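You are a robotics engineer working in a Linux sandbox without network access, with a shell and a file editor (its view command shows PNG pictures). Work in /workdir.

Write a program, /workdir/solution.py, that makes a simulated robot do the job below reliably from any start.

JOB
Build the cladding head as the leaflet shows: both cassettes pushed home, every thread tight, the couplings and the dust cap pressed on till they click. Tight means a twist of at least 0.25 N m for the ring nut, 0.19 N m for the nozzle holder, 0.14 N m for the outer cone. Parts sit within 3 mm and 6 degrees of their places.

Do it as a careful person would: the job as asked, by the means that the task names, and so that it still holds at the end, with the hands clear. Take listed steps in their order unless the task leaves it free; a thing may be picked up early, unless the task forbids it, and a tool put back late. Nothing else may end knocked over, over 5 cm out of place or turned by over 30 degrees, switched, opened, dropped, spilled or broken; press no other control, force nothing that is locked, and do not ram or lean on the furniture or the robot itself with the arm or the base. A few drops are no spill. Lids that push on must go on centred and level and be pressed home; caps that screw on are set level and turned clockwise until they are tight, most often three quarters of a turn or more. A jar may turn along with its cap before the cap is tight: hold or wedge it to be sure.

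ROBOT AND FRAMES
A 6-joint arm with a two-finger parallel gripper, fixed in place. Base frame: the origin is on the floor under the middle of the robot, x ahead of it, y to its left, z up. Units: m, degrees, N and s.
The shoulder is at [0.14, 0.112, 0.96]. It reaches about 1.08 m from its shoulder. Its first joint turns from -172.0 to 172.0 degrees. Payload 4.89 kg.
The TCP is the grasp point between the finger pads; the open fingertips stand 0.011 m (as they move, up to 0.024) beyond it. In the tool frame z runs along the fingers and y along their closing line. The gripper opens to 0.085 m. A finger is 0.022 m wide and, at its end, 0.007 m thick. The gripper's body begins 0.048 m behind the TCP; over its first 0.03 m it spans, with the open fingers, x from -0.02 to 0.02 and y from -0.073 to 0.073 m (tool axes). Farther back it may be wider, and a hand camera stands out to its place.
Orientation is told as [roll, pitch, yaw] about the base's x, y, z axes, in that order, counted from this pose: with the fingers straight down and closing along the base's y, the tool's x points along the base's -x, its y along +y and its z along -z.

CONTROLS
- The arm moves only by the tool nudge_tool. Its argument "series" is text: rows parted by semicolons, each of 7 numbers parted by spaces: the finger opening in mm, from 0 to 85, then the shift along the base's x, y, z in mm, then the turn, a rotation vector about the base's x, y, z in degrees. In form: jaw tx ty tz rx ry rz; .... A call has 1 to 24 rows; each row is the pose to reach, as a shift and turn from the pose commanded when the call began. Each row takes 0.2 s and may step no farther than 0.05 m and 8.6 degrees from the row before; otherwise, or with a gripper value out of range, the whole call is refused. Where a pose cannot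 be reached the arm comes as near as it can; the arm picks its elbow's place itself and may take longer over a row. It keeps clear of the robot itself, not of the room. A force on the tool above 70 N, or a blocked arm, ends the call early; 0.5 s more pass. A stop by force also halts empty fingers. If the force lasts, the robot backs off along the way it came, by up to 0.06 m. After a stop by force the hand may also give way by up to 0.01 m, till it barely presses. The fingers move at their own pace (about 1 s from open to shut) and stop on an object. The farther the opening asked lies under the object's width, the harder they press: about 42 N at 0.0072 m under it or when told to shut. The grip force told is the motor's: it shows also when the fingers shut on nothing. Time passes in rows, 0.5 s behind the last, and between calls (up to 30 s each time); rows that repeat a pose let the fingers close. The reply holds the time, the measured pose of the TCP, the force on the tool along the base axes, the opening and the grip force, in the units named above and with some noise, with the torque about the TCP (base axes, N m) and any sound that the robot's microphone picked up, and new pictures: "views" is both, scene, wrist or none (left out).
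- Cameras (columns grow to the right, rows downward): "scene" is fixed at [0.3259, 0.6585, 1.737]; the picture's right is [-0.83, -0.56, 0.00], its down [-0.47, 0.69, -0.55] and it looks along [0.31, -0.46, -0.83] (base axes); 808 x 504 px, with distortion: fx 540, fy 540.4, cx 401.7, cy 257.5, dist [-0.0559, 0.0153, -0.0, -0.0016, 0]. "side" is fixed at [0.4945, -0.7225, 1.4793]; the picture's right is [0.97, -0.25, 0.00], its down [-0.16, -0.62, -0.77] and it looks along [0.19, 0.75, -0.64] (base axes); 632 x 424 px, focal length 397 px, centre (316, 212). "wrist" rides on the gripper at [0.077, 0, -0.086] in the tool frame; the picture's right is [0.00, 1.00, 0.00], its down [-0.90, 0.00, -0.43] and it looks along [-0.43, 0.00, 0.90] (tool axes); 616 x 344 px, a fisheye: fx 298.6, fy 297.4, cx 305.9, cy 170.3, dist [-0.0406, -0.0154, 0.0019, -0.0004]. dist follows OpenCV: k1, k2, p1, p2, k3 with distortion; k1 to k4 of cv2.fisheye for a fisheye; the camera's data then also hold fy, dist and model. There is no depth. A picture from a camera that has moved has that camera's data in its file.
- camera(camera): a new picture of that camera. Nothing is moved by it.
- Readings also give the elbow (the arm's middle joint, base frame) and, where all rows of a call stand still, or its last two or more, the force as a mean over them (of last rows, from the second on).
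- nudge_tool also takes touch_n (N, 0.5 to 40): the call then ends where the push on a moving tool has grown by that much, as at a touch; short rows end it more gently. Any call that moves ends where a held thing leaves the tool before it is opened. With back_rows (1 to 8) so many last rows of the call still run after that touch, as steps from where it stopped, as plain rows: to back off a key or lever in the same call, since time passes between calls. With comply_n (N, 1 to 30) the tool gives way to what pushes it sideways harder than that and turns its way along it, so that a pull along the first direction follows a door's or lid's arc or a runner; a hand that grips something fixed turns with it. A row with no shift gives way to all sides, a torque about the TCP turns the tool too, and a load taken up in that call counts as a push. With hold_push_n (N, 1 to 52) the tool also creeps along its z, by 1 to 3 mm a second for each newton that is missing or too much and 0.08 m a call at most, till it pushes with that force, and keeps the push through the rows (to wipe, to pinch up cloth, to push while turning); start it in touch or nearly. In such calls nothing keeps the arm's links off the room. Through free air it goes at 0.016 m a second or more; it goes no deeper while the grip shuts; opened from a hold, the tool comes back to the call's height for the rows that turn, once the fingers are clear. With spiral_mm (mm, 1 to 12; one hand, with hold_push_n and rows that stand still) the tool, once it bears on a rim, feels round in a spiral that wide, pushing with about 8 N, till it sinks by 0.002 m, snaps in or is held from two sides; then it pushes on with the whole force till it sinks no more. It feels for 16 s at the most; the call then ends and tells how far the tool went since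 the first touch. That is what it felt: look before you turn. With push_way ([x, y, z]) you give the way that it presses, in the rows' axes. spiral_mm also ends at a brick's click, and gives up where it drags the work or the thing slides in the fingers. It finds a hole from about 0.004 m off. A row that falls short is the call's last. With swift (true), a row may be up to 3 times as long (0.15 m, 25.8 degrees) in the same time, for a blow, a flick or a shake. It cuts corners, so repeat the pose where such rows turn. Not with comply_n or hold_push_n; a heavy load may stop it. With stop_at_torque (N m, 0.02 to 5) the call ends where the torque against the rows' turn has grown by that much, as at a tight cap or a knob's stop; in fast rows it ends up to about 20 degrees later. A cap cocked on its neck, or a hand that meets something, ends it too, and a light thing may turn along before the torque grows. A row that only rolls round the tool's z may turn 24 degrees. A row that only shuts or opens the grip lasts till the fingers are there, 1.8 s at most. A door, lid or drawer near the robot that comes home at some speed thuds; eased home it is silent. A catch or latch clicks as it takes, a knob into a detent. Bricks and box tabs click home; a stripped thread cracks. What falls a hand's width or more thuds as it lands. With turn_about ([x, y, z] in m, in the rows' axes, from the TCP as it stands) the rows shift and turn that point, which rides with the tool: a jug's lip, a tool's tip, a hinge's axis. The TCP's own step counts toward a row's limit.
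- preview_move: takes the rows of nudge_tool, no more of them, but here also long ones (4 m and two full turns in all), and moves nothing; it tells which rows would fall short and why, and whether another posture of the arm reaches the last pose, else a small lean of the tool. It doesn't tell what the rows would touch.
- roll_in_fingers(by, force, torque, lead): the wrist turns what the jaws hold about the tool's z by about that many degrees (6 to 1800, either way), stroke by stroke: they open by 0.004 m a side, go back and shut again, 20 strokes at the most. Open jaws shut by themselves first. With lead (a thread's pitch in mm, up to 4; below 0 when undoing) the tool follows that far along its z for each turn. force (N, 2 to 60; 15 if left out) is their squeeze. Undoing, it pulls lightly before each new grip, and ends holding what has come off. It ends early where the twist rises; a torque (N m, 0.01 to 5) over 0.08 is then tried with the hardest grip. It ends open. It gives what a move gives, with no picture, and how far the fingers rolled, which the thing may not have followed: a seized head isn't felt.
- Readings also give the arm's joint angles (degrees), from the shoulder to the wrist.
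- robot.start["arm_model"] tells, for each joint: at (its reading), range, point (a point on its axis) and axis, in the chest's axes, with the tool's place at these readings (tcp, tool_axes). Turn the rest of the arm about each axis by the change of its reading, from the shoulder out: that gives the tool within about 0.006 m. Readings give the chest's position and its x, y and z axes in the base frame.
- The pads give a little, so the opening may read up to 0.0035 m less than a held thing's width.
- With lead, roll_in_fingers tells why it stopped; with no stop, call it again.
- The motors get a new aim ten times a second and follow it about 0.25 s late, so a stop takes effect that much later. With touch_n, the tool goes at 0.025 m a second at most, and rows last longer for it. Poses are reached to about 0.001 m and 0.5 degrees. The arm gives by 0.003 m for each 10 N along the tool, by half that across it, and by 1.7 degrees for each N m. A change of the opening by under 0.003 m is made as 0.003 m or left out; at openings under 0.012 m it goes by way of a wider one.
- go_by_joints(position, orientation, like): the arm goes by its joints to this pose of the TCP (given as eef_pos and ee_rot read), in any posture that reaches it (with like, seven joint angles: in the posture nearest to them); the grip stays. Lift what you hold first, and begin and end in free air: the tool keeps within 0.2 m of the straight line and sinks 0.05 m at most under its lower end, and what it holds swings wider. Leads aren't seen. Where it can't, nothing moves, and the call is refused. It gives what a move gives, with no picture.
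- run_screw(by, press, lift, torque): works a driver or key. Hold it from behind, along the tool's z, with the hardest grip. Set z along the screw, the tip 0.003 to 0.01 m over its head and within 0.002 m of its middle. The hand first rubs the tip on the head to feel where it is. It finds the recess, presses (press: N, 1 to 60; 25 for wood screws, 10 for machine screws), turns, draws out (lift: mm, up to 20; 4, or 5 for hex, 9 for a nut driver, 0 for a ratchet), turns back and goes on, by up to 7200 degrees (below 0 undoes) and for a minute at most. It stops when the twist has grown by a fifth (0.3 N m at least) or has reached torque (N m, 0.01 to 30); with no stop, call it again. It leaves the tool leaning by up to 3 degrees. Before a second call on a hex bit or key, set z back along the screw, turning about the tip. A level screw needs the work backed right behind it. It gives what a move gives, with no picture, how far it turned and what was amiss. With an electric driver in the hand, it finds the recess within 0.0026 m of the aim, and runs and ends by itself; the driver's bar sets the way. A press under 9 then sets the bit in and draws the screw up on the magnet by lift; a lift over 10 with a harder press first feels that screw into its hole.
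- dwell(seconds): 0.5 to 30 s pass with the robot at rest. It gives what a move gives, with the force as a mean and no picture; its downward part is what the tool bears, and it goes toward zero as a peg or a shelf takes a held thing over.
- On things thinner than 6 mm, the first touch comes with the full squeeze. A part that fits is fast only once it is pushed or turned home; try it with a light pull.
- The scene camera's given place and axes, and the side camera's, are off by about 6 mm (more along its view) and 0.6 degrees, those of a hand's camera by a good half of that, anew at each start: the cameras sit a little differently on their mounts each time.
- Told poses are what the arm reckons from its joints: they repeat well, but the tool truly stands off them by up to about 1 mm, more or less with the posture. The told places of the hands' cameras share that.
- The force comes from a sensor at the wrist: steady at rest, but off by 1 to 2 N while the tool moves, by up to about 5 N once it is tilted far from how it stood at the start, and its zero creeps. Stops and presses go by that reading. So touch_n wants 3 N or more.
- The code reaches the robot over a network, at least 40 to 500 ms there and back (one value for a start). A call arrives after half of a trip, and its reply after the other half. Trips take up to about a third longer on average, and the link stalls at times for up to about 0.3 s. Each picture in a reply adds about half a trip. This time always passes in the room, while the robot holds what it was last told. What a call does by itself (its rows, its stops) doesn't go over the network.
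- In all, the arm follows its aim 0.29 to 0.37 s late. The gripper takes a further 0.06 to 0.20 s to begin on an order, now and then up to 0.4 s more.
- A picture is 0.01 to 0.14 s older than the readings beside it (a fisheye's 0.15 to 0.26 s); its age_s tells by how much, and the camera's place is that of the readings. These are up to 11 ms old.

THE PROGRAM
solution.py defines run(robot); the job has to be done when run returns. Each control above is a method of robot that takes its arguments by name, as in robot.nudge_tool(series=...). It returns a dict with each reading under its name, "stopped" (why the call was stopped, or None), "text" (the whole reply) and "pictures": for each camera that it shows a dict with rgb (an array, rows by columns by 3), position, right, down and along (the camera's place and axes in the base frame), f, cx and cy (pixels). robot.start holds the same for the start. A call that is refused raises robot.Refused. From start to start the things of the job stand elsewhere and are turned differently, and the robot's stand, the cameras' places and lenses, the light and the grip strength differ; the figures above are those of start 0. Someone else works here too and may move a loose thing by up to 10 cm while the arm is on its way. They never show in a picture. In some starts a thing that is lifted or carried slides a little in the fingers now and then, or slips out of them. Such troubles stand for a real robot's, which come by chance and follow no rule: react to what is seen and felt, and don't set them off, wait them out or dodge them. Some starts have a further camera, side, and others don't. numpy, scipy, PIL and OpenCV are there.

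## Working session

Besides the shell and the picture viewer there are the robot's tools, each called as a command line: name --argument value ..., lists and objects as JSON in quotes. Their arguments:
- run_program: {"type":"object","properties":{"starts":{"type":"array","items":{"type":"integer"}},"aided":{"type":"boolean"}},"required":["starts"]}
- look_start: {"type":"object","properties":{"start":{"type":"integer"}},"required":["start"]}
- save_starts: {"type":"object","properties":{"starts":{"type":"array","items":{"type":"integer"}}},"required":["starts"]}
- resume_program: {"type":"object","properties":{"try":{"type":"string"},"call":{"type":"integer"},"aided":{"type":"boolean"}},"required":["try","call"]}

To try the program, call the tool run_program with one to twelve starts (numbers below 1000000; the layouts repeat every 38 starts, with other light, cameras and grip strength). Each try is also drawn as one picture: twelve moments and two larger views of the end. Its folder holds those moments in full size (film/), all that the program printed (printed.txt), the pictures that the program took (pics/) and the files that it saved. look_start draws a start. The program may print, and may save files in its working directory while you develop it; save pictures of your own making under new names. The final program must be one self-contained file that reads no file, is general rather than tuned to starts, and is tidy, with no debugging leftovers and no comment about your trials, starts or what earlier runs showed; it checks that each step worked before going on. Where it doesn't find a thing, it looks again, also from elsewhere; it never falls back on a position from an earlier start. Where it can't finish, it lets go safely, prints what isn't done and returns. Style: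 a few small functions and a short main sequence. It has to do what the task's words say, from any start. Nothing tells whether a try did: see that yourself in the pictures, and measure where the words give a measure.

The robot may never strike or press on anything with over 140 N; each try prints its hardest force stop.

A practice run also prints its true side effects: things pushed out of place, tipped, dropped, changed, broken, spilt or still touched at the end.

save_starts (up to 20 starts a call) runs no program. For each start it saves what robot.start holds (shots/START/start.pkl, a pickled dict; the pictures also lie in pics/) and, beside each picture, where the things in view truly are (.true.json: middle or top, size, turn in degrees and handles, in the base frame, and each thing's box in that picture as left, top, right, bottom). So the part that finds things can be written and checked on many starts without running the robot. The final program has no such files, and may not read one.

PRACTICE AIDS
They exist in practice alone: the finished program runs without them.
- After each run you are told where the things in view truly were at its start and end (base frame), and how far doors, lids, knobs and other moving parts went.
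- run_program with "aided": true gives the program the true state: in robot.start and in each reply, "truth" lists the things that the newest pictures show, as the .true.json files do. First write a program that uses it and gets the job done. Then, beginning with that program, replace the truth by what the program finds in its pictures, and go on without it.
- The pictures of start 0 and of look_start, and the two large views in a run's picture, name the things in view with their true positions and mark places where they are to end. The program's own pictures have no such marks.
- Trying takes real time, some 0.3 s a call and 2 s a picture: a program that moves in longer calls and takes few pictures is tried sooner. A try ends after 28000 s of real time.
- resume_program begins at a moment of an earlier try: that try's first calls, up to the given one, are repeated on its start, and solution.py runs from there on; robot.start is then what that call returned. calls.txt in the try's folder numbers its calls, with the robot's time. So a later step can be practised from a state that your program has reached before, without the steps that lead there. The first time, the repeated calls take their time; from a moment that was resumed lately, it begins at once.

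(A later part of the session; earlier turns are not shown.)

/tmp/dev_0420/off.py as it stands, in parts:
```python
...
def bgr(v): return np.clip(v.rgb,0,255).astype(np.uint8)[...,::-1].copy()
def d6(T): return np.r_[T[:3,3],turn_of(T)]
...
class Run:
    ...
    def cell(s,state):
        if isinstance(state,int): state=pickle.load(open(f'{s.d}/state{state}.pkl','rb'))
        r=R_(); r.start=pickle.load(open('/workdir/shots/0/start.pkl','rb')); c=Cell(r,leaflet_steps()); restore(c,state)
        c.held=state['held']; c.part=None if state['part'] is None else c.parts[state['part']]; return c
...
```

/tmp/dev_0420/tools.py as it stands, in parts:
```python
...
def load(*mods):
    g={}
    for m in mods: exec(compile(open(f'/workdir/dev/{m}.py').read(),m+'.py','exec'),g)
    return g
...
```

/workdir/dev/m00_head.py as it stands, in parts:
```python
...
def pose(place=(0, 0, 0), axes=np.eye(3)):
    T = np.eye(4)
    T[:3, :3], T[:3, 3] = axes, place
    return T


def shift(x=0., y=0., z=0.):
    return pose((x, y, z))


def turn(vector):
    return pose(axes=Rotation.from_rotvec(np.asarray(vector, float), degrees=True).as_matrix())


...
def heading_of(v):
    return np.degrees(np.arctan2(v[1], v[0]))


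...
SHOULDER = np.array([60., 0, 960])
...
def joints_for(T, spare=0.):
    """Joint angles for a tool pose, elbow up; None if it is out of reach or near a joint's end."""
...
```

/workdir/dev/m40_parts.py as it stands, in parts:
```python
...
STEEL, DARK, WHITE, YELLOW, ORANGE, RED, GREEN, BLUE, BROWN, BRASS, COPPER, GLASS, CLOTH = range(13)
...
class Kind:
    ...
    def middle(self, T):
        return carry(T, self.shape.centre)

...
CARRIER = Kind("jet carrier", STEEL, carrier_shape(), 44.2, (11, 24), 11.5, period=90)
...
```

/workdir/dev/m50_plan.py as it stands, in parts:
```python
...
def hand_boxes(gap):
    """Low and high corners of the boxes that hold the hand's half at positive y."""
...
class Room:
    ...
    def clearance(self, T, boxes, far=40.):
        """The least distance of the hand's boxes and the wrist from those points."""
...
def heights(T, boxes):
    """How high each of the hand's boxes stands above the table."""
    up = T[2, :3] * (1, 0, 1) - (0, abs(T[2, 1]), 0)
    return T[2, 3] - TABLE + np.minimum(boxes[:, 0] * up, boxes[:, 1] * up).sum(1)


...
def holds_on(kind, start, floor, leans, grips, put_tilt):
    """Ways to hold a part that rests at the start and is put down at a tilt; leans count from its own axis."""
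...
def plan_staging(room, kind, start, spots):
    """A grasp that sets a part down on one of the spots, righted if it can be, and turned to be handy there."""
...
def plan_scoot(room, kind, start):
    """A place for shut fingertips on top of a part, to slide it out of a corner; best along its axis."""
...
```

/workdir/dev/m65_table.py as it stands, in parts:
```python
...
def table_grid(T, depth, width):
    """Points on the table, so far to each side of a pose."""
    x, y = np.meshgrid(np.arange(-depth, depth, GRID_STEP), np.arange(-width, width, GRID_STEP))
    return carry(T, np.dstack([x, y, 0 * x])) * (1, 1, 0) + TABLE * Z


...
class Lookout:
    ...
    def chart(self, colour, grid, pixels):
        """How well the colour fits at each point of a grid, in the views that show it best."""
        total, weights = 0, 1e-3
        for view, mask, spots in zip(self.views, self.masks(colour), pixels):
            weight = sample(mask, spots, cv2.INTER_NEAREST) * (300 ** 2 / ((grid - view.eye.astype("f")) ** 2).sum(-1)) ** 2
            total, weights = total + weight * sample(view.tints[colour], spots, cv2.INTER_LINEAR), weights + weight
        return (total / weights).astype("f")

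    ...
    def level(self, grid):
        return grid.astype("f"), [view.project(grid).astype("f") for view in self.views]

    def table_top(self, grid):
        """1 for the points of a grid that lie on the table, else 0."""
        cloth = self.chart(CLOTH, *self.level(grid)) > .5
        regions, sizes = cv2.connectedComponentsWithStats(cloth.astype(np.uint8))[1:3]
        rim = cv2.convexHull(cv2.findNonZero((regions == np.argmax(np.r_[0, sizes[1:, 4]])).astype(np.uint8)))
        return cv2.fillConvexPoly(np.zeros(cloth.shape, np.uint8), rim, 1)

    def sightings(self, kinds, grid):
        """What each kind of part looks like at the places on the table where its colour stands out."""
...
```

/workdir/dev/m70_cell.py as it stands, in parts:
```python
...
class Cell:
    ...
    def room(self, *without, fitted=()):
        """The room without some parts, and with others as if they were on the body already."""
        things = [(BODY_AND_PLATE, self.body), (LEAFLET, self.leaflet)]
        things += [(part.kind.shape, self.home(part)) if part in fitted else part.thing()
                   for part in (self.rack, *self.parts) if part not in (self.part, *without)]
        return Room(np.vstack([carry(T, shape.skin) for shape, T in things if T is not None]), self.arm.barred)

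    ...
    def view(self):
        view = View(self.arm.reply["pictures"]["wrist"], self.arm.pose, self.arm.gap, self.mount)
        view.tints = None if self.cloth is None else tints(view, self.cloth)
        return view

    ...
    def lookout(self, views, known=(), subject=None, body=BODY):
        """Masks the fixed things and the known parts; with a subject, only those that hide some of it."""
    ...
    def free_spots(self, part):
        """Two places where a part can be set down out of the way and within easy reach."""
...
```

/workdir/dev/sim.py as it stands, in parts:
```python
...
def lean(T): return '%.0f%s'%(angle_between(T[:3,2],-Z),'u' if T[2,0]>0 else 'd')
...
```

run_program --starts '[6,36,1,30,33,37]'

```text
start 6: the program ran to its end; ended at 1531 s after 429 calls; force stops 0; side effects: none; picture: runs/023_start6/film.png
truly, at the start (base frame, m): lens cassette middle [0.819, 0.44, 0.747], turned 58.0 degrees; window cassette middle [0.603, 0.396, 0.747], turned -51.0 degrees; insulator ring middle [0.625, 0.23, 0.745], turned 23.0 degrees; cooling jacket middle [0.891, 0.254, 0.751], turned -120.0 degrees; spacer ring middle [0.559, 0.712, 0.745], turned -6.0 degrees; jet carrier middle [0.695, 0.619, 0.755], turned -3.0 degrees; gas diffuser middle [0.875, 0.351, 0.745], turned -106.0 degrees; inner cone middle [0.675, -0.004, 0.758], turned 13.0 degrees; powder jet middle [0.539, -0.115, 0.764], turned -11.0 degrees; powder jet middle [0.921, 0.116, 0.764], turned 7.0 degrees; powder jet middle [0.998, -0.098, 0.764], turned -63.0 degrees; powder jet middle [0.578, 0.027, 0.764], turned -165.0 degrees; blue coupling middle [0.722, 0.148, 0.748], turned 88.0 degrees; red coupling middle [0.71, 0.239, 0.75], turned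 143.0 degrees; green coupling middle [0.555, 0.156, 0.748], turned -71.0 degrees; ring nut middle [0.592, 0.576, 0.747], turned -108.0 degrees
truly, at the end (base frame, m): lens cassette middle [0.752, 0.3, 0.765], turned -90.0 degrees; window cassette middle [0.752, 0.3, 0.789], turned -90.0 degrees; insulator ring middle [0.775, 0.3, 0.811], turned -22.0 degrees; cooling jacket middle [0.775, 0.3, 0.827], turned -91.0 degrees; spacer ring middle [0.775, 0.3, 0.843], turned -44.0 degrees; jet carrier middle [0.775, 0.3, 0.863], turned 0.0 degrees; gas diffuser middle [0.775, 0.301, 0.877], turned -61.0 degrees; inner cone middle [0.775, 0.3, 0.936], turned 100.0 degrees; powder jet middle [0.81, 0.335, 0.883], turned 65.0 degrees; powder jet middle [0.81, 0.265, 0.883], turned 37.0 degrees; powder jet middle [0.741, 0.265, 0.883], turned -4.0 degrees; powder jet middle [0.74, 0.335, 0.883], turned 166.0 degrees; blue coupling middle [0.755, 0.362, 0.813], turned 116.0 degrees; red coupling middle [0.795, 0.362, 0.813], turned 98.0 degrees; green coupling middle [0.775, 0.238, 0.813], turned -61.0 degrees; ring nut middle [0.775, 0.3, 0.889], turned -160.0 degrees
  trouble at 63: the window cassette slipped out
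  trouble at 205: the spacer ring slipped out
  trouble at 287: the inner cone slipped out
  trouble at 297: the inner cone was missed
The cladding head is built.
calls 429 clock 1531 real 652 cpu 75

start 36: the program ran to its end; ended at 536 s after 193 calls; force stops 1, the hardest at 70 N; side effects: none; picture: runs/023_start36/film.png
truly, at the start (base frame, m): lens cassette middle [0.845, 0.293, 0.747], turned -121.0 degrees; window cassette middle [0.867, -0.023, 0.747], turned 177.0 degrees; insulator ring middle [0.524, 0.506, 0.745], turned -142.0 degrees; cooling jacket middle [0.886, 0.57, 0.751], turned 76.0 degrees; spacer ring middle [0.641, 0.396, 0.745], turned -150.0 degrees; jet carrier middle [0.646, 0.586, 0.755], turned 113.0 degrees; gas diffuser middle [0.775, 0.481, 0.745], turned -50.0 degrees; inner cone middle [0.636, -0.082, 0.758], turned 47.0 degrees; powder jet middle [0.564, -0.067, 0.764], turned -55.0 degrees; powder jet middle [0.87, 0.208, 0.764], turned 26.0 degrees; powder jet middle [0.807, -0.067, 0.747], turned -87.0 degrees; powder jet middle [0.626, -0.017, 0.764], turned 117.0 degrees; blue coupling middle [0.8, -0.002, 0.748], turned 47.0 degrees; red coupling middle [0.59, 0.038, 0.748], turned 158.0 degrees; green coupling middle [0.79, 0.151, 0.75], turned -40.0 degrees; ring nut middle [0.571, 0.398, 0.747], turned -177.0 degrees
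truly, at the end (base frame, m): lens cassette middle [0.702, 0.25, 0.765], turned -90.0 degrees; window cassette middle [0.702, 0.25, 0.789], turned -90.0 degrees; insulator ring middle [0.725, 0.25, 0.811], turned 174.0 degrees; cooling jacket middle [0.725, 0.25, 0.827], turned 63.0 degrees; spacer ring middle [0.725, 0.25, 0.843], turned -165.0 degrees; jet carrier middle [0.646, 0.586, 0.755], turned 113.0 degrees; gas diffuser middle [0.775, 0.481, 0.745], turned -50.0 degrees; inner cone middle [0.636, -0.082, 0.758], turned 47.0 degrees; powder jet middle [0.564, -0.067, 0.764], turned -55.0 degrees; powder jet middle [0.87, 0.208, 0.764], turned 26.0 degrees; powder jet middle [0.807, -0.067, 0.747], turned -87.0 degrees; powder jet middle [0.626, -0.017, 0.764], turned 117.0 degrees; blue coupling middle [0.705, 0.312, 0.813], turned 58.0 degrees; red coupling middle [0.745, 0.312, 0.812], turned 167.0 degrees; green coupling middle [0.725, 0.188, 0.813], turned -51.0 degrees; ring nut middle [0.571, 0.398, 0.747], turned -177.0 degrees
  trouble at 192: no way to get hold of the jet carrier
Stopped: no way to get hold of the jet carrier. Not done: jet carrier, gas diffuser, ring nut, nozzle holder, inner cone, outer cone, powder jet, powder jet, powder jet, powder jet, dust cap.
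calls 193 clock 536 real 266 cpu 37

start 1: the program ran to its end; ended at 1309 s after 358 calls; force stops 0; side effects: none; picture: runs/023_start1/film.png
truly, at the start (base frame, m): lens cassette middle [0.603, -0.181, 0.747], turned -7.0 degrees; window cassette middle [0.627, -0.59, 0.747], turned -69.0 degrees; insulator ring middle [0.673, -0.104, 0.745], turned 172.0 degrees; cooling jacket middle [0.748, -0.159, 0.751], turned -169.0 degrees; spacer ring middle [0.892, -0.258, 0.745], turned 12.0 degrees; jet carrier middle [0.956, -0.051, 0.755], turned -21.0 degrees; gas diffuser middle [0.721, -0.487, 0.745], turned -90.0 degrees; inner cone middle [0.555, -0.493, 0.758], turned -25.0 degrees; powder jet middle [0.566, -0.695, 0.764], turned 136.0 degrees; powder jet middle [0.468, -0.399, 0.764], turned 107.0 degrees; powder jet middle [0.502, -0.471, 0.764], turned 13.0 degrees; powder jet middle [0.445, -0.36, 0.764], turned 152.0 degrees; blue coupling middle [0.538, -0.756, 0.748], turned -41.0 degrees; red coupling middle [0.523, -0.606, 0.748], turned 167.0 degrees; green coupling middle [0.348, -0.509, 0.748], turned -99.0 degrees; ring nut middle [0.805, -0.33, 0.747], turned -32.0 degrees
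truly, at the end (base frame, m): lens cassette middle [0.638, -0.355, 0.765], turned -135.0 degrees; window cassette middle [0.638, -0.355, 0.789], turned -135.0 degrees; insulator ring middle [0.654, -0.371, 0.811], turned 156.0 degrees; cooling jacket middle [0.654, -0.371, 0.827], turned 159.0 degrees; spacer ring middle [0.654, -0.371, 0.843], turned -2.0 degrees; jet carrier middle [0.654, -0.371, 0.863], turned -45.0 degrees; gas diffuser middle [0.653, -0.371, 0.877], turned -61.0 degrees; inner cone middle [0.654, -0.371, 0.936], turned 4.0 degrees; powder jet middle [0.605, -0.371, 0.883], turned -164.0 degrees; powder jet middle [0.654, -0.421, 0.883], turned 77.0 degrees; powder jet middle [0.704, -0.371, 0.883], turned 76.0 degrees; powder jet middle [0.655, -0.322, 0.883], turned 123.0 degrees; blue coupling middle [0.683, -0.314, 0.813], turned 38.0 degrees; red coupling middle [0.712, -0.341, 0.813], turned 120.0 degrees; green coupling middle [0.61, -0.415, 0.813], turned -100.0 degrees; ring nut middle [0.654, -0.371, 0.889], turned -65.0 degrees
The cladding head is built.
calls 358 clock 1309 real 560 cpu 52

start 30: the program ran to its end; ended at 930 s after 313 calls; force stops 0; side effects: ch diffuser on the floor; picture: runs/023_start30/film.png
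truly, at the start (base frame, m): lens cassette middle [0.652, 0.621, 0.747], turned -77.0 degrees; window cassette middle [0.619, -0.009, 0.747], turned 55.0 degrees; insulator ring middle [0.626, 0.534, 0.745], turned -68.0 degrees; cooling jacket middle [0.669, 0.094, 0.751], turned -25.0 degrees; spacer ring middle [0.689, 0.392, 0.745], turned 172.0 degrees; jet carrier middle [0.882, 0.491, 0.755], turned 50.0 degrees; gas diffuser middle [0.784, 0.359, 0.745], turned -90.0 degrees; inner cone middle [0.883, -0.205, 0.758], turned -161.0 degrees; powder jet middle [0.857, -0.198, 0.747], turned 139.0 degrees; powder jet middle [0.67, 0.183, 0.764], turned 175.0 degrees; powder jet middle [0.739, -0.037, 0.764], turned -66.0 degrees; powder jet middle [0.613, -0.264, 0.764], turned -126.0 degrees; blue coupling middle [0.947, -0.087, 0.748], turned -2.0 degrees; red coupling middle [0.815, -0.355, 0.748], turned 68.0 degrees; green coupling middle [0.75, 0.022, 0.748], turned -23.0 degrees; ring nut middle [0.517, 0.297, 0.747], turned -10.0 degrees
truly, at the end (base frame, m): lens cassette middle [0.752, 0.151, 0.765], turned -90.0 degrees; window cassette middle [0.752, 0.151, 0.789], turned -90.0 degrees; insulator ring middle [0.775, 0.151, 0.811], turned -83.0 degrees; cooling jacket middle [0.775, 0.15, 0.827], turned -38.0 degrees; spacer ring middle [0.775, 0.15, 0.843], turned 157.0 degrees; jet carrier middle [0.775, 0.15, 0.863], turned -1.0 degrees; gas diffuser middle [-1.59, 0.448, 0.018], turned 3.0 degrees; inner cone middle [0.883, -0.205, 0.758], turned -161.0 degrees; powder jet middle [0.857, -0.198, 0.747], turned 139.0 degrees; powder jet middle [0.585, -0.385, 0.764], turned 139.0 degrees; powder jet middle [0.739, -0.037, 0.764], turned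 -66.0 degrees; powder jet middle [0.613, -0.264, 0.764], turned -126.0 degrees; blue coupling middle [0.755, 0.212, 0.813], turned 148.0 degrees; red coupling middle [0.795, 0.212, 0.812], turned 89.0 degrees; green coupling middle [0.775, 0.088, 0.813], turned -129.0 degrees; ring nut middle [0.517, 0.297, 0.747], turned -10.0 degrees
  trouble at 21: the cooling jacket slipped out
  trouble at 57: the lens cassette is not home
  trouble at 90: the window cassette is not home
  trouble at 266: the gas diffuser slipped out
  trouble at 312: the gas diffuser was not found
Stopped: the gas diffuser was not found. Not done: gas diffuser, ring nut, nozzle holder, inner cone, outer cone, powder jet, powder jet, powder jet, powder jet, dust cap.
calls 313 clock 930 real 417 cpu 63

start 33: the program ran to its end; ended at 1390 s after 357 calls; force stops 0; side effects: none; picture: runs/023_start33/film.png
truly, at the start (base frame, m): lens cassette middle [0.531, 0.597, 0.747], turned -48.0 degrees; window cassette middle [0.737, 0.226, 0.747], turned 73.0 degrees; insulator ring middle [0.478, 0.526, 0.745], turned 43.0 degrees; cooling jacket middle [0.484, 0.408, 0.751], turned -73.0 degrees; spacer ring middle [0.413, 0.458, 0.745], turned -159.0 degrees; jet carrier middle [0.325, 0.54, 0.755], turned 88.0 degrees; gas diffuser middle [0.554, 0.36, 0.745], turned -16.0 degrees; inner cone middle [0.795, 0.033, 0.758], turned -22.0 degrees; powder jet middle [0.716, 0.054, 0.764], turned -4.0 degrees; powder jet middle [0.78, 0.071, 0.764], turned 88.0 degrees; powder jet middle [0.795, 0.342, 0.764], turned -64.0 degrees; powder jet middle [0.715, 0.136, 0.764], turned -106.0 degrees; blue coupling middle [0.725, -0.029, 0.748], turned 82.0 degrees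; red coupling middle [0.817, 0.112, 0.748], turned -28.0 degrees; green coupling middle [0.858, 0.01, 0.748], turned 169.0 degrees; ring nut middle [0.705, 0.492, 0.747], turned 36.0 degrees
truly, at the end (base frame, m): lens cassette middle [0.638, 0.355, 0.765], turned -45.0 degrees; window cassette middle [0.638, 0.355, 0.789], turned -45.0 degrees; insulator ring middle [0.654, 0.372, 0.811], turned 13.0 degrees; cooling jacket middle [0.654, 0.372, 0.827], turned -87.0 degrees; spacer ring middle [0.654, 0.371, 0.843], turned 171.0 degrees; jet carrier middle [0.654, 0.372, 0.863], turned 45.0 degrees; gas diffuser middle [0.654, 0.371, 0.877], turned -46.0 degrees; inner cone middle [0.654, 0.371, 0.936], turned 15.0 degrees; powder jet middle [0.654, 0.322, 0.883], turned -95.0 degrees; powder jet middle [0.605, 0.371, 0.883], turned 88.0 degrees; powder jet middle [0.703, 0.371, 0.883], turned -80.0 degrees; powder jet middle [0.655, 0.421, 0.883], turned -15.0 degrees; blue coupling middle [0.596, 0.401, 0.813], turned 134.0 degrees; red coupling middle [0.624, 0.429, 0.813], turned 34.0 degrees; green coupling middle [0.698, 0.327, 0.813], turned -129.0 degrees; ring nut middle [0.654, 0.371, 0.889], turned 8.0 degrees
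The cladding head is built.
calls 357 clock 1390 real 566 cpu 53

start 37: the program ran to its end; ended at 527 s after 195 calls; force stops 0; side effects: none; picture: runs/023_start37/film.png
truly, at the start (base frame, m): lens cassette middle [0.727, 0.455, 0.747], turned 9.0 degrees; window cassette middle [0.841, 0.083, 0.747], turned -96.0 degrees; insulator ring middle [0.602, 0.538, 0.745], turned -173.0 degrees; cooling jacket middle [0.688, 0.61, 0.751], turned 106.0 degrees; spacer ring middle [0.718, 0.722, 0.745], turned -77.0 degrees; jet carrier middle [0.865, 0.458, 0.755], turned -180.0 degrees; gas diffuser middle [0.945, 0.563, 0.745], turned -25.0 degrees; inner cone middle [0.927, -0.003, 0.758], turned -47.0 degrees; powder jet middle [0.731, 0.217, 0.764], turned -42.0 degrees; powder jet middle [0.914, 0.242, 0.764], turned 10.0 degrees; powder jet middle [0.713, 0.107, 0.764], turned 131.0 degrees; powder jet middle [0.98, 0.054, 0.764], turned -142.0 degrees; blue coupling middle [0.929, 0.066, 0.748], turned -151.0 degrees; red coupling middle [0.97, -0.075, 0.748], turned -171.0 degrees; green coupling middle [0.977, -0.017, 0.748], turned 54.0 degrees; ring nut middle [0.639, 0.284, 0.747], turned -148.0 degrees
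truly, at the end (base frame, m): lens cassette middle [0.802, 0.25, 0.765], turned -90.0 degrees; window cassette middle [0.802, 0.25, 0.789], turned -90.0 degrees; insulator ring middle [0.825, 0.25, 0.811], turned 127.0 degrees; cooling jacket middle [0.825, 0.25, 0.827], turned 92.0 degrees; spacer ring middle [0.825, 0.25, 0.843], turned -108.0 degrees; jet carrier middle [0.825, 0.25, 0.863], turned 180.0 degrees; gas diffuser middle [0.945, 0.563, 0.745], turned -25.0 degrees; inner cone middle [0.927, -0.003, 0.758], turned -47.0 degrees; powder jet middle [0.731, 0.217, 0.764], turned -42.0 degrees; powder jet middle [0.914, 0.242, 0.764], turned 10.0 degrees; powder jet middle [0.713, 0.107, 0.764], turned 131.0 degrees; powder jet middle [0.98, 0.054, 0.764], turned -142.0 degrees; blue coupling middle [0.805, 0.312, 0.813], turned 99.0 degrees; red coupling middle [0.845, 0.312, 0.813], turned 117.0 degrees; green coupling middle [0.825, 0.188, 0.813], turned -50.0 degrees; ring nut middle [0.639, 0.284, 0.747], turned -148.0 degrees
  trouble at 194: no way to get hold of the gas diffuser
Stopped: no way to get hold of the gas diffuser. Not done: gas diffuser, ring nut, nozzle holder, inner cone, outer cone, powder jet, powder jet, powder jet, powder jet, dust cap.
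calls 195 clock 527 real 265 cpu 49
```

```bash
cd /workdir; grep -n "70 N" runs/023_start36/trace.txt | head -2 | cut -c1-330; echo; grep -B3 -A4 "70 N (\|force" runs/023_start36/trace.txt | head -12 | cut -c1-220; echo; grep -A8 "== 8" runs/023_start36/trace.txt | cut -c1-200; echo; grep -A20 "== 8" runs/023_start37/trace.txt | grep -v "^       \[" | cut -c1-200;  grep -A30 "== 9" runs/023_start37/trace.txt | grep -v "^       \[" | cut -c1-200; echo;  grep -A14 "== 9" runs/023_start30/trace.txt | cut -c1-260; python3 dev/cstat.py '023*' coupling
```

```text
134:      ![89] nudge  p [744.9 309.4 856.8] gap 0.0/0.00 g 31 F [ 0.1 -2.3  2.7] heard: snap | stopped in row 11: the force on the tool passed its limit at 70 N (the readings are from after the stop); the commanded pose is now the measured one

       [86] nudge  p [746.4 311.8 861.6] gap 0.0/0.00 g 33 F [-1.3 -3.2 25.6] 
       [87] nudge  p [746.4 311.8 861.5] gap 0.0/0.00 g 34 F [-2.3 -2.1 27.4] 
       [88] nudge  p [746.4 311.8 861.4] gap 0.0/0.00 g 33 F [-3.  -2.5 31.1] 
      ![89] nudge  p [744.9 309.4 856.8] gap 0.0/0.00 g 31 F [ 0.1 -2.3  2.7] heard: snap | stopped in row 11: the force on the tool passed its limit at 70 N (the readings are from after the stop); the commanded pose is 
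       [90] nudge  p [744.3 313.4 896.8] gap 0.0/0.00 g 31 F [ 0.3 -0.5 -0.3] 
== 3 blue coupling call 90 t 255
 PLAN 0.6s blue coupling SET_ASIDE (535 165 747.9 t90 h154) -0.42 0.69 15d 15d w 16 open 30 from (800 -2 747.9 t90 h-134)
       [91] nudge  p [799.3  -1.4 817.3] gap 30.0/29.8 g 0 F [ 1.1 -0.3  0. ] 

== 8 jet carrier call 192 t 532
  TROUBLE DeadEnd('no way to get hold of the jet carrier')
       [193] nudge  p [ 525.1  250.6 1070.7] gap 85.1/85.0 g 0 F [ 0.6 -0.7  0. ] 

== 8 jet carrier call 183 t 493
 PLAN 0.8s jet carrier seat 1.12 1.12 10d 10d w 44 open 58 from (864 457 754.9 t0 h0)
  confirm jet carrier [ 0.32  0.69 -0.  ] [-0.   -0.    0.16] match 0.79 like 0.73
  in hand [-0.15  0.36  0.35  0.05 -0.11  0.09] match 0.78 
   left 64.9 [ 0.21 -0.51 64.94 -0.06 -0.07 -0.22]
      ![192] nudge touch_n=4 p [829.1 252.9 883.3] gap 44.1/0.00 g 29 F [-0.3 -0.3 -2.1] stopped in row 22: touch
   left 0.3 [ 0.51 -0.2   0.34 -0.06 -0.07 -0.22]
  seated jet carrier -0.18 score 1.22
== 9 gas diffuser call 194 t 522
  TROUBLE DeadEnd('no way to get hold of the gas diffuser')
== 9 gas diffuser call 194 t 522
  TROUBLE DeadEnd('no way to get hold of the gas diffuser')

== 9 gas diffuser call 259 t 734
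 PLAN 0.1s gas diffuser seat 0.83 0.83 0d 0u w 36 open 50 from (784 359 745.0 t0 h-0)
       [260] nudge  p [783.8 359.  815.2] gap 51.3/50.0 g 0 F [0.8 0.  0.6] 
  confirm gas diffuser [-0.    0.15 -0.  ] [ 0.  0. -0.] match 0.92 like 0.81
       [261] nudge  p [784.  358.9 785.1] gap 51.3/50.0 g 0 F [0.1 0.7 0.6] 
       [262] nudge touch_n=6 p [783.3 359.4 765.7] gap 51.3/50.0 g 0 F [0.2 0.5 0.4] 
       [263] nudge  p [783.3 359.3 765.9] gap 36.0/0.00 g 32 F [0.4 0.4 3.1] 
       [264] nudge  p [783.  359.3 772.3] gap 36.0/0.00 g 32 F [ 0.7  0.5 -0.5] 
       [265] nudge  p [783.2 359.7 814.7] gap 36.0/0.00 g 32 F [ 0.6  0.4 -0.6] 
      ![266] nudge  p [774.9 152.7 988. ] gap 0.0/0.00 g 24 F [0.8 0.6 0.2] heard: thud | stopped in row 11: the held thing left the tool; the commanded pose is now the measured one
  TROUBLE Trouble('the gas diffuser slipped out')
  LOST gas diffuser recover
      ![267] nudge  p [774.9 152.8 988. ] gap 43.5/43.0 g 0 F [ 1.3  0.6 -0.1] heard: thud, thud
       [268] nudge  p [747.8 150.9 958.3] gap 84.7/85.0 g 0 F [0.1 1.  0.7] 
  seated gas diffuser 29.81 score 0.37
023/1 red 30u 60d H(-0.3,0.0,0.5 t-0.8 m0.69) 14.4(-0.1,0.1) 6.0(0.2,0.2) S 1.0(0.4,0.2) * g 32
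023/1 blue 40d 50u H(-1.1,0.1,-0.2 t0.8 m0.59 C) 13.4(-0.4,-0.2) 5.2(-0.5,-0.5) S -1.1(2.8,-0.7) * g 32
023/1 green 30d 60u H(-0.3,0.2,-0.1 t0.3 m0.59) 13.9(0.4,0.4) 5.4(0.1,0.0) S -0.6(0.1,-0.6) * g 32
023/30 red 40d 50u H(-0.1,0.3,-0.4 t0.1 m0.69) 13.6(-0.3,0.2) 7.6(-0.6,0.1) S 0.9(-0.6,0.1) * g 32
023/30 blue 40d 50u H(0.1,0.2,-0.3 t-0.3 m0.66) 14.4(-0.5,-0.1) 6.5(-0.9,0.1) S -1.1(1.1,-0.9) * g 32
023/30 green 30d 60u H(0.2,0.2,0.6 t2.9 m0.72) 13.7(-0.1,0.1) 8.8(-0.2,0.1) S 0.2(-1.6,-0.6) * g 32
023/33 red 40d 50u H(-0.1,0.1,-0.1 t-0.5 m0.62) 13.7(-0.8,-0.2) 8.1(-0.6,0.1) S 0.2(0.2,-0.1) * g 43
023/33 blue 45d 45u H(-0.1,0.1,-0.3 t-0.0 m0.61) 14.0(0.1,0.4) 5.5(0.6,0.1) S -0.6(0.3,0.4) * g 44
023/33 green 20u 70d H(-0.5,0.2,0.2 t0.2 m0.77) 14.1(0.6,0.3) 6.3(0.9,0.1) S 1.1(1.0,0.0) * g 44
023/36 red 35u 55d H(-0.2,0.3,-0.0 t-0.8 m0.72) 14.1(-0.1,0.4) 7.0(-0.5,-0.1) S -0.3(1.2,0.4) * g 42
023/36 blue 40d 50u H(0.3,0.2,-0.7 t-0.1 m0.69) 13.5(-0.5,-0.7) 5.8(0.1,0.0) S -0.8(-0.8,0.0) * g 43
023/36 green 47d 55u H(-0.3,0.2,-0.1 t-0.2 m0.61) 14.6(0.2,-0.3) 6.0(-0.2,-0.2) S -0.3(0.1,0.5) * g 43
023/37 red 45d 45u H(0.5,0.2,-0.7 t0.3 m0.70) 13.9(-0.6,-0.3) 5.1(-0.1,0.2) S -1.5(0.6,-0.4) * g 29
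023/37 blue 45d 45u H(0.4,0.2,-0.7 t0.1 m0.64) 13.5(-0.5,-0.1) 5.1(0.1,-0.0) S -0.8(0.6,0.4) * g 29
023/37 green 40d 50u H(-0.8,0.2,-1.2 t-2.8 m0.52 C) 14.0(0.0,0.3) 5.2(-0.2,0.1) S -2.2(-0.0,0.4) * g 29
023/6 red 45d 45u H(-0.5,0.1,0.3 t-0.6 m0.70) 14.0(0.8,0.2) 6.9(0.2,0.2) S -0.7(1.7,0.4) * g 33
023/6 blue 45d 45u H(-1.0,0.0,-0.5 t-2.5 m0.54 C) 14.1(-0.4,0.8) 6.0(-0.7,0.5) S -2.4(-0.8,0.2) * g 33
023/6 green 30d 60u H(-0.3,0.2,0.1 t0.3 m0.70) 14.2(0.3,-0.4) 7.1(0.1,-0.1) S -0.1(-0.1,0.1) * g 32
```

```bash
cd /workdir; sed -n 2,20p runs/023_start36/trace.txt | grep -v "^       \[" | head -3; grep -A20 SURVEY runs/023_start36/trace.txt | tr '\n' '|' | cut -c1-1200; echo; grep "diffuser (" runs/023_start37/trace.txt | head -1; echo; awk '/== 0/,/== 1/' runs/023_start30/trace.txt | tail -42 | cut -c1-170; sed -n 112,133p runs/023_start36/trace.txt | cut -c1-120
```

```text
SURVEY 24s body [724.99 250.51 739.96  -0.    -0.     0.05] mount [-0.72  0.05  6.87  0.06  0.15  0.3 ] leaf [202.52  50.65  -3.  ] rack (723 -60 750.0 t0 h1)
    lens cassette (845 294 747.5 t0 h-31)
    window cassette (867 -23 747.5 t0 h-93)
SURVEY 24s body [724.99 250.51 739.96  -0.    -0.     0.05] mount [-0.72  0.05  6.87  0.06  0.15  0.3 ] leaf [202.52  50.65  -3.  ] rack (723 -60 750.0 t0 h1)|    lens cassette (845 294 747.5 t0 h-31)|    window cassette (867 -23 747.5 t0 h-93)|    red coupling (590 39 747.9 t90 h-22)|    blue coupling (800 -2 747.9 t90 h-134)|    green coupling (791 151 750.2 t102 h-42)|    insulator ring (524 506 745.0 t0 h0)|    cooling jacket (885 570 751.0 t0 h0)|    spacer ring (641 396 745.0 t0 h-1)|    jet carrier (1067 932 754.9 t0 h66)|    gas diffuser (775 481 745.0 t0 h0)|    ring nut (571 399 747.0 t0 h1)|    nozzle holder (606 248 754.0 t0 h-0)|    inner cone (636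 -82 758.2 t0 h-0)|    outer cone (819 -129 751.6 t110 h121)|    powder jet (806 -67 747.1 t90 h2)|    powder jet (870 209 763.7 t0 h-0)|    powder jet (626 -17 763.7 t0 h-0)|    powder jet (564 -67 763.7 t0 h0)|    dust cap (511 56 746.9 t0 h0)|== 0 lens cassette call 14 t 48|

    gas diffuser (945 563 745.0 t0 h-0)

       [40] nudge touch_n=6 p [613.8 612.1 767.1] gap 27.5/27.8 g 0 F [-0.5  0.4  0.7] 
       [41] nudge  p [613.8 612.1 767.2] gap 13.9/0.00 g 32 F [-0.6  0.5  0.8] 
       [42] nudge  p [614.7 612.9 775.9] gap 13.9/0.00 g 32 F [-0.9  1.  -0.4] 
       [43] nudge  p [614.4 613.  817.6] gap 13.9/0.00 g 32 F [-1.   0.8 -0.9] 
       [44] nudge  p [637.3 150.5 786. ] gap 13.9/0.00 g 32 F [-0.3  0.5 -0.4] 
  in hand [ 0.41  0.01 -0.36  0.    0.47  0.01] match 0.72 
       [45] nudge  p [649.  150.9 785.6] gap 13.9/0.00 g 32 F [-0.8  1.  -0.6] 
   left 64.2 [-64.22   0.5   -0.21  -0.19  -0.01   0.05]
      ![46] nudge touch_n=4 p [656.  150.7 785.3] gap 13.9/0.00 g 32 F [-2.   0.1  1. ] stopped in row 5: touch
   left 57.2 [-57.17   0.3   -0.46  -0.19  -0.11   0.05]
      ![47] nudge hold_push_n=9 spiral_mm=3.5 p [713.4 150.2 786.3] gap 13.9/0.00 g 32 F [-10.5  10.    5. ] the tool went since the first touch: [0.0008, -0.0003, 0.0002
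   left 0.7 [-0.68 -0.47 -0.21 -1.08  1.79  0.51]
       [48] nudge  p [713.5 150.2 786.2] gap 13.9/0.00 g 32 F [-13.8  10.9   4.2] 
       [49] nudge  p [713.7 150.2 786. ] gap 13.9/0.00 g 31 F [-20.    9.4   5.6] 
       [50] nudge  p [713.9 150.2 785.9] gap 13.9/0.00 g 32 F [-24.3   9.8   7.2] 
       [51] nudge  p [713.9 150.1 785.7] gap 13.9/0.00 g 31 F [-26.7   8.2   7.6] 
       [52] nudge  p [713.6 150.  785.4] gap 13.9/0.00 g 32 F [-10.   10.    3.5] 
       [53] nudge  p [713.5 150.2 785.5] gap 21.1/20.8 g 0 F [-0.5  0.6  0.2] 
       [54] nudge  p [641.2 146.3 785.2] gap 21.1/20.8 g 0 F [-0.5  0.9  0. ] 
  seated lens cassette 6.44 score 1.11
       [55] nudge  p [725.2 150.1 847.3] gap 85.3/85.0 g 0 F [-0.9  0.7  0.7] 
  seated lens cassette 7.76 score 1.05
       [56] nudge  p [731.2 133.2 847.2] gap 85.3/85.0 g 0 F [-0.6  0.1  0.9] 
  seated lens cassette 7.41 score 1.14
       [57] nudge  p [732.2 167.7 846.9] gap 85.3/85.0 g 0 F [-1.   0.5  0. ] 
  seated lens cassette 7.20 score 1.13
  TROUBLE Trouble('the lens cassette is not home')
       [58] nudge  p [706.3 150.1 837.2] gap 27.2/27.8 g 0 F [-0.3  0.8 -0.2] 
       [59] nudge  p [706.1 149.5 806.6] gap 27.2/27.8 g 0 F [-1.2  0.1  0.5] 
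       [60] nudge touch_n=6 p [707.  150.6 786.4] gap 27.2/27.8 g 0 F [-0.8  0.5  0.8] 
       [61] nudge  p [707.  150.6 786.4] gap 13.9/0.00 g 32 F [-1.   0.8  0.6] 
      ![62] nudge hold_push_n=9 spiral_mm=3.5 p [713.6 151.2 787.2] gap 13.9/0.00 g 32 F [-1.8 -0.8  0.1] the tool went since the first touch: [0.0001, 0.0005, 0.0006] | 
   left 1.0 [-1.05  0.44  0.61 -0.89  0.5  -0.15]
       [63] nudge  p [713.7 151.1 787.2] gap 13.9/0.00 g 32 F [-5.5  0.2  1. ] 
       [64] nudge  p [713.7 151.1 787.3] gap 13.9/0.00 g 32 F [-8.5 -1.6  1.6] 
       [65] nudge  p [713.8 151.2 787.3] gap 13.9/0.00 g 32 F [-14.8  -2.5   3.1] 
       [66] nudge  p [714.  151.2 787.2] gap 13.9/0.00 g 32 F [-18.6  -2.    4. ] 
       [67] nudge  p [713.8 151.1 787. ] gap 13.9/0.00 g 32 F [-1.1  0.   0.2] 
       [68] nudge  p [714.  151.2 787.2] gap 21.1/20.8 g 0 F [0.  0.6 0.3] 
       [69] nudge  p [637.9 151.6 787.2] gap 21.1/20.8 g 0 F [-0.4  0.8  0. ] 
  seated lens cassette 1.24 score 0.97
== 1 window cassette call 69 t 227
   left 7.0 [-0.54 -0.14  6.96 -0.09 -0.2   0.08]
      ![69] nudge hold_push_n=9 spiral_mm=3.5 p [726.4 317.8 829.9] gap 16.0/0.00 g 43 F [ -3.4 -14.4   8.1] the tool we
   left -0.3 [ 1.21  0.37 -0.27 -1.12 -1.24  2.11]
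       [70] nudge  p [726.3 317.6 829.9] gap 22.4/22.8 g 0 F [-0.9  1.   0. ] 
       [71] nudge  p [726.7 323.5 866.1] gap 22.4/22.8 g 0 F [-1.   0.9 -1. ] 
       [72] nudge  p [744.7 312.4 892.1] gap 0.0/0.00 g 30 F [ 0.3 -0.9  1. ] 
       [73] nudge  p [744.8 312.5 873.3] gap 0.0/0.00 g 31 F [-0.1 -0.4  0.2] 
      ![74] nudge touch_n=4 p [744.5 312.4 863.6] gap 0.0/0.00 g 31 F [ 0.3 -0.8  0.5] stopped in row 8: touch
       [75] nudge  p [744.6 312.4 863.5] gap 0.0/0.00 g 31 F [ 0.6 -0.6  2.5] 
       [76] nudge  p [744.7 312.4 863.5] gap 0.0/0.00 g 31 F [-0.4 -1.   6.9] 
       [77] nudge  p [744.7 312.4 863.5] gap 0.0/0.00 g 31 F [-0.7 -0.9  8.9] 
       [78] nudge  p [745.  312.4 863.4] gap 0.0/0.00 g 30 F [-1.3 -1.4 12.7] 
       [79] nudge  p [745.4 312.4 863.4] gap 0.0/0.00 g 31 F [-1.5 -1.4 14.5] 
       [80] nudge  p [746.3 312.5 863.3] gap 0.0/0.00 g 31 F [-1.9 -1.4 18.2] 
       [81] nudge  p [746.1 312.7 863.1] gap 0.0/0.00 g 33 F [-0.6 -1.6 19.6] 
       [82] nudge  p [746.3 312.6 863. ] gap 0.0/0.00 g 33 F [-1.6 -0.6 21.4] 
       [83] nudge  p [746.2 312.8 862.9] gap 0.0/0.00 g 32 F [-1.8 -1.7 25.3] 
       [84] nudge  p [746.7 312.4 862.8] gap 0.0/0.00 g 33 F [-1.9 -2.6 25.8] 
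       [85] nudge  p [746.7 312.6 862.7] gap 0.0/0.00 g 33 F [-2.6 -2.9 27.8] 
       [86] nudge  p [746.4 311.8 861.6] gap 0.0/0.00 g 33 F [-1.3 -3.2 25.6] 
       [87] nudge  p [746.4 311.8 861.5] gap 0.0/0.00 g 34 F [-2.3 -2.1 27.4] 
       [88] nudge  p [746.4 311.8 861.4] gap 0.0/0.00 g 33 F [-3.  -2.5 31.1] 
```

```bash
cd /workdir; cat > /tmp/b.py <<'E'
exec(open('/workdir/dev/sim.py').read())
r=Run('023_start37'); c=r.cell(9); p=c.parts[9]; k=p.kind; room=c.room(p); print(d6(c.leaflet),k.middle(p.pose))
print('staging',plan_staging(room,k,p.pose,c.free_spots(p)),'scoot',plan_scoot(room,k,p.pose))
h0=heading_of(p.pose[:3,3]-SHOULDER)
holds=holds_on(k,p.pose,(Z,k.floor),k.leans,k.grips,0); print(sorted({lean(p.pose@h.tool) for h in holds}))
for h in holds:
    T=p.pose@turn((h0-heading_of(p.pose[:3,0]))*Z)@h.tool; b=hand_boxes(h.width+7)
    print(lean(T),joints_for(T,-8),heights(T,b).min().round(1),[round(room.clearance(shift(z=z)@T,b),1) for z in (0,22,50)])
r=Run('023_start36'); e=[e for e in r.events if e['tag']=='stock'][0]; c=r.cell(e['state']); c.rack.pose=r.last['rack']
views=[r.view(n,True) for n in e['views']]; L=c.lookout(views); g=table_grid(c.body,340,660)
for s in sorted(L.sightings([CARRIER],g),key=lambda s:-s.score)[:4]: print(s.score,CARRIER.middle(s.pose))
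t=L.table_top(g); ch=L.chart(STEEL,*L.level(g+9*Z)); cl=L.chart(CLOTH,*L.level(g))
cv2.imwrite('/workdir/v/a.png',np.hstack([np.dstack([cl*255,t*80,ch*255]).astype(np.uint8),cv2.resize(bgr(views[4]),(945,528))]))
E
OMP_NUM_THREADS=1 python3 /tmp/b.py
```

```text
[1025.1   260.96  740.17   -0.01   -0.      4.25] [945.47 562.79 745.  ]
staging None scoot None
['0d', '0u', '10d', '10u', '15d', '15u', '20d', '20u', '25d', '25u', '30d', '30u', '35d', '35u', '40d', '40u', '45d', '45u', '50d', '50u', '55d', '55u', '5d', '5u', '60d', '60u']
0u None 2.9 [-1.0, -1.0, -1.0]
0d None 2.9 [-1.0, -1.0, -1.0]
0u None 6.9 [-1.0, -1.0, -1.0]
0d None 6.9 [-1.0, -1.0, -1.0]
5d None 2.7 [-1.0, -1.0, -1.0]
5u None 2.7 [-1.0, -1.0, -1.0]
5d None 6.7 [-1.0, -1.0, -1.0]
5u None 6.7 [-1.0, -1.0, -1.0]
10d None 2.7 [-1.0, -1.0, -1.0]
10u None 2.7 [-1.0, -1.0, -1.0]
15d None 2.7 [-1.0, -1.0, -1.0]
15u None 2.7 [-1.0, -1.0, -1.0]
20d None 2.7 [-1.0, -1.0, -1.0]
20u None 2.7 [-1.0, -1.0, -1.0]
25d None 2.6 [-1.0, -1.0, -1.0]
25u None 2.6 [-1.0, -1.0, -1.0]
30d None 2.6 [-1.0, -1.0, -1.0]
30u None 2.6 [-1.0, -1.0, -1.0]
35d [ 23.93  89.56   8.45 132.72  85.13  -6.99] 2.7 [np.float64(-22.8), np.float64(-6.3), np.float64(18.1)]
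35u [ 23.93  89.56   8.45 132.72  85.13 173.01] 2.7 [np.float64(-22.8), np.float64(-6.3), np.float64(18.1)]
40d [ 23.75  84.84  21.45 145.96  84.43  -6.68] 2.6 [np.float64(-42.5), np.float64(-28.8), np.float64(-4.8)]
40u [ 23.75  84.84  21.45 145.96  84.43 173.32] 2.6 [np.float64(-42.5), np.float64(-28.8), np.float64(-4.8)]
45d [ 23.56  83.26  28.14 156.05  83.74  -6.3 ] 2.5 [np.float64(-55.9), np.float64(-48.2), np.float64(-27.1)]
45u [ 23.56  83.26  28.14 156.05  83.74 173.7 ] 2.5 [np.float64(-55.9), np.float64(-48.2), np.float64(-27.1)]
50d [ 23.4   83.19  31.84 164.68  83.08  -5.84] 2.4 [np.float64(-61.2), np.float64(-58.4), np.float64(-46.7)]
50u [ 23.4   83.19  31.84 164.68  83.08 174.16] 2.4 [np.float64(-61.2), np.float64(-58.4), np.float64(-46.7)]
55d [ 23.24  84.01  33.81 172.48  82.47  -5.31] -1.0 [np.float64(-46.7), np.float64(-60.2), np.float64(-54.9)]
55u [ 23.24  84.01  33.81 172.48  82.47 174.69] 2.3 [np.float64(-46.7), np.float64(-60.2), np.float64(-54.9)]
60d [ 23.09  85.56  34.33 179.55  81.91  -4.7 ] -13.0 [np.float64(-47.2), np.float64(-43.8), np.float64(-59.2)]
60u [ 23.09  85.56  34.33 179.55  81.91 175.3 ] 2.2 [np.float64(-47.2), np.float64(-43.8), np.float64(-59.2)]
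0.5820613503456116 [1067.16  932.01  754.92]
0.5272727608680725 [647.05 587.81 754.92]
0.5230118632316589 [997.82 931.93 754.92]
0.49611714482307434 [1028.08 -409.22  754.92]
```

View /workdir/v/a.png

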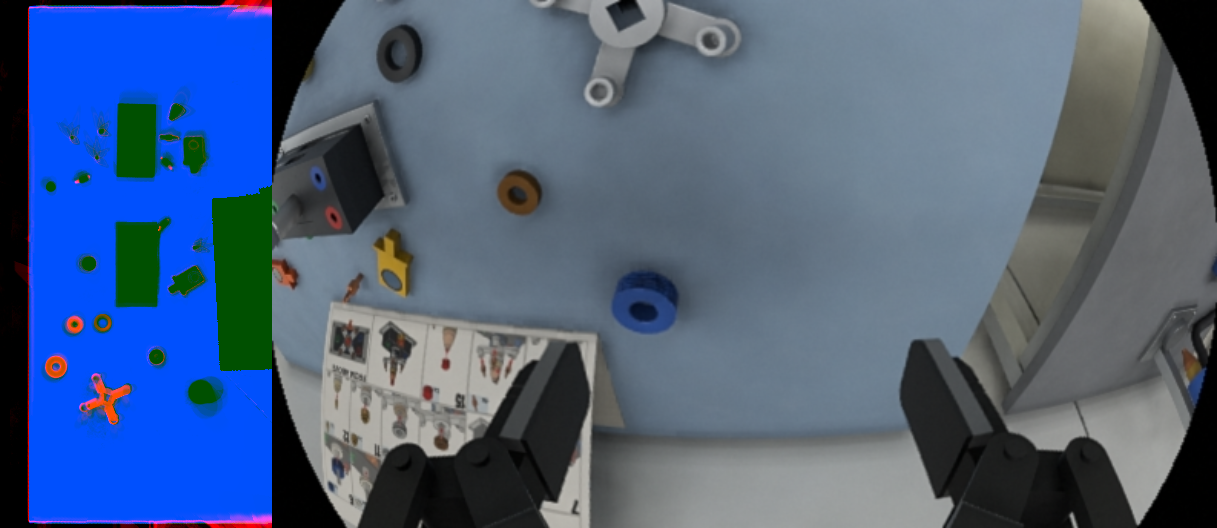

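```bash
cd /workdir; cat > /tmp/b.py <<'E'
exec(open('/workdir/dev/sim.py').read())
r=Run('023_start37')
for st in (0,8,9):
    c=r.cell(st); p=c.parts[9]; k=p.kind; room=c.room(p)
    h0=heading_of(p.pose[:3,3]-SHOULDER)
    holds=holds_on(k,p.pose,(Z,k.floor),k.leans,k.grips,0); print('state',st)
    for h in holds:
        if lean(p.pose@h.tool)[-1]!='d' or h.score<0: continue
        row=[]
        for dh in range(-75,76,15):
            T=p.pose@turn((h0+dh-heading_of(p.pose[:3,0]))*Z)@h.tool; b=hand_boxes(h.width+7); q=[joints_for(shift(z=z)@T,0) for z in (0,50)]
            row.append('    .   ' if any(x is None for x in q) else '%4.0f/%3.0f'%(min(room.clearance(shift(z=z)@T,b) for z in (0,22,50)),min(x[2] for x in q)))
        if any('/' in x for x in row): print(lean(T),*row)
E
OMP_NUM_THREADS=1 python3 /tmp/b.py; cat /tmp/dev_0420/m00_head.py | grep JOINT_RANGE | head -1; python3 - <<'E'
import pickle
s=pickle.load(open('/workdir/shots/0/start.pkl','rb')); print(s['arm_model'])
E
```

```text
state 0
state 8
state 9
JOINT_RANGE = np.array([[-165, 165], [-90, 107], [14, 158], [-60, 267], [22, 158], [-171, 171]])
{'at': [-35.58, -0.37, 0.0, 82.36, 82.13, 89.96, -35.54], 'range': [[-170.0, 170.0], [-95.0, 112.0], [0.0, 0.0], [2.0, 164.0], [-66.0, 273.0], [-170.0, 170.0], [-175.0, 175.0]], 'point': [[0.06, 0.0, 0.0], [0.1403, 0.1122, 0.0], [0.1403, 0.1122, 0.0], [0.0618, 0.0073, 0.425], [0.3775, -0.2186, 0.4796], [0.4514, -0.1153, 0.4796], [0.533, -0.1736, 0.3798]], 'axis': [[0.0, 0.0, 1.0], [0.5819, 0.8133, 0.0], [0.0, 0.0, 0.0], [0.5819, 0.8133, 0.0], [-0.5819, -0.8133, 0.0], [-0.8133, 0.5819, -0.0024], [0.0024, -0.0008, -1.0]], 'slides': [False, False, False, False, False, False, False], 'tcp': [0.5333, -0.1737, 0.2378], 'tool_axes': [[-1.0, 0.0008, -0.0024], [0.0008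, 1.0, -0.0008], [0.0024, -0.0008, -1.0]]}
```

```bash
cd /workdir; sed -i "s/ or h.score<0: continue/: continue/" /tmp/b.py; OMP_NUM_THREADS=1 python3 /tmp/b.py; OMP_NUM_THREADS=1 python3 dev/sim.py 37
```

```text
state 0
40d     .        .        .        .      11/ 16   -1/ 21  -37/ 19     .        .        .        .   
45d     .        .        .        .      -4/ 23  -11/ 28  -46/ 26  -65/ 15     .        .        .   
50d     .        .        .        .     -20/ 27  -31/ 32  -48/ 30  -69/ 20     .        .        .   
55d     .        .        .        .     -29/ 29  -47/ 34  -54/ 32  -60/ 22     .        .        .   
60d     .        .        .        .     -36/ 29  -47/ 34  -70/ 32  -70/ 22     .        .        .   
state 8
40d     .        .        .        .       2/ 16  -16/ 21  -37/ 19     .        .        .        .   
45d     .        .        .        .      -9/ 23  -33/ 28  -46/ 26  -65/ 15     .        .        .   
50d     .        .        .        .     -20/ 27  -42/ 32  -59/ 30  -69/ 20     .        .        .   
55d     .        .        .        .     -29/ 29  -47/ 34  -62/ 32  -68/ 22     .        .        .   
60d     .        .        .        .     -36/ 29  -47/ 34  -70/ 32  -70/ 22     .        .        .   
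state 9
40d     .        .        .        .      -6/ 16  -42/ 21  -50/ 19     .        .        .        .   
45d     .        .        .        .     -14/ 23  -56/ 28  -66/ 26  -65/ 15     .        .        .   
50d     .        .        .        .     -20/ 27  -61/ 32  -71/ 30  -69/ 20     .        .        .   
55d     .        .        .        .     -29/ 29  -60/ 34  -65/ 32  -71/ 22     .        .        .   
60d     .        .        .        .     -36/ 29  -59/ 34  -70/ 32  -70/ 22     .        .        .   
37 9s STAGE red 1.0 10d/10d | STAGE blue 1.1 0d/0d | gas -1.7 50d/50d | jet -0.8 5d/10u
```

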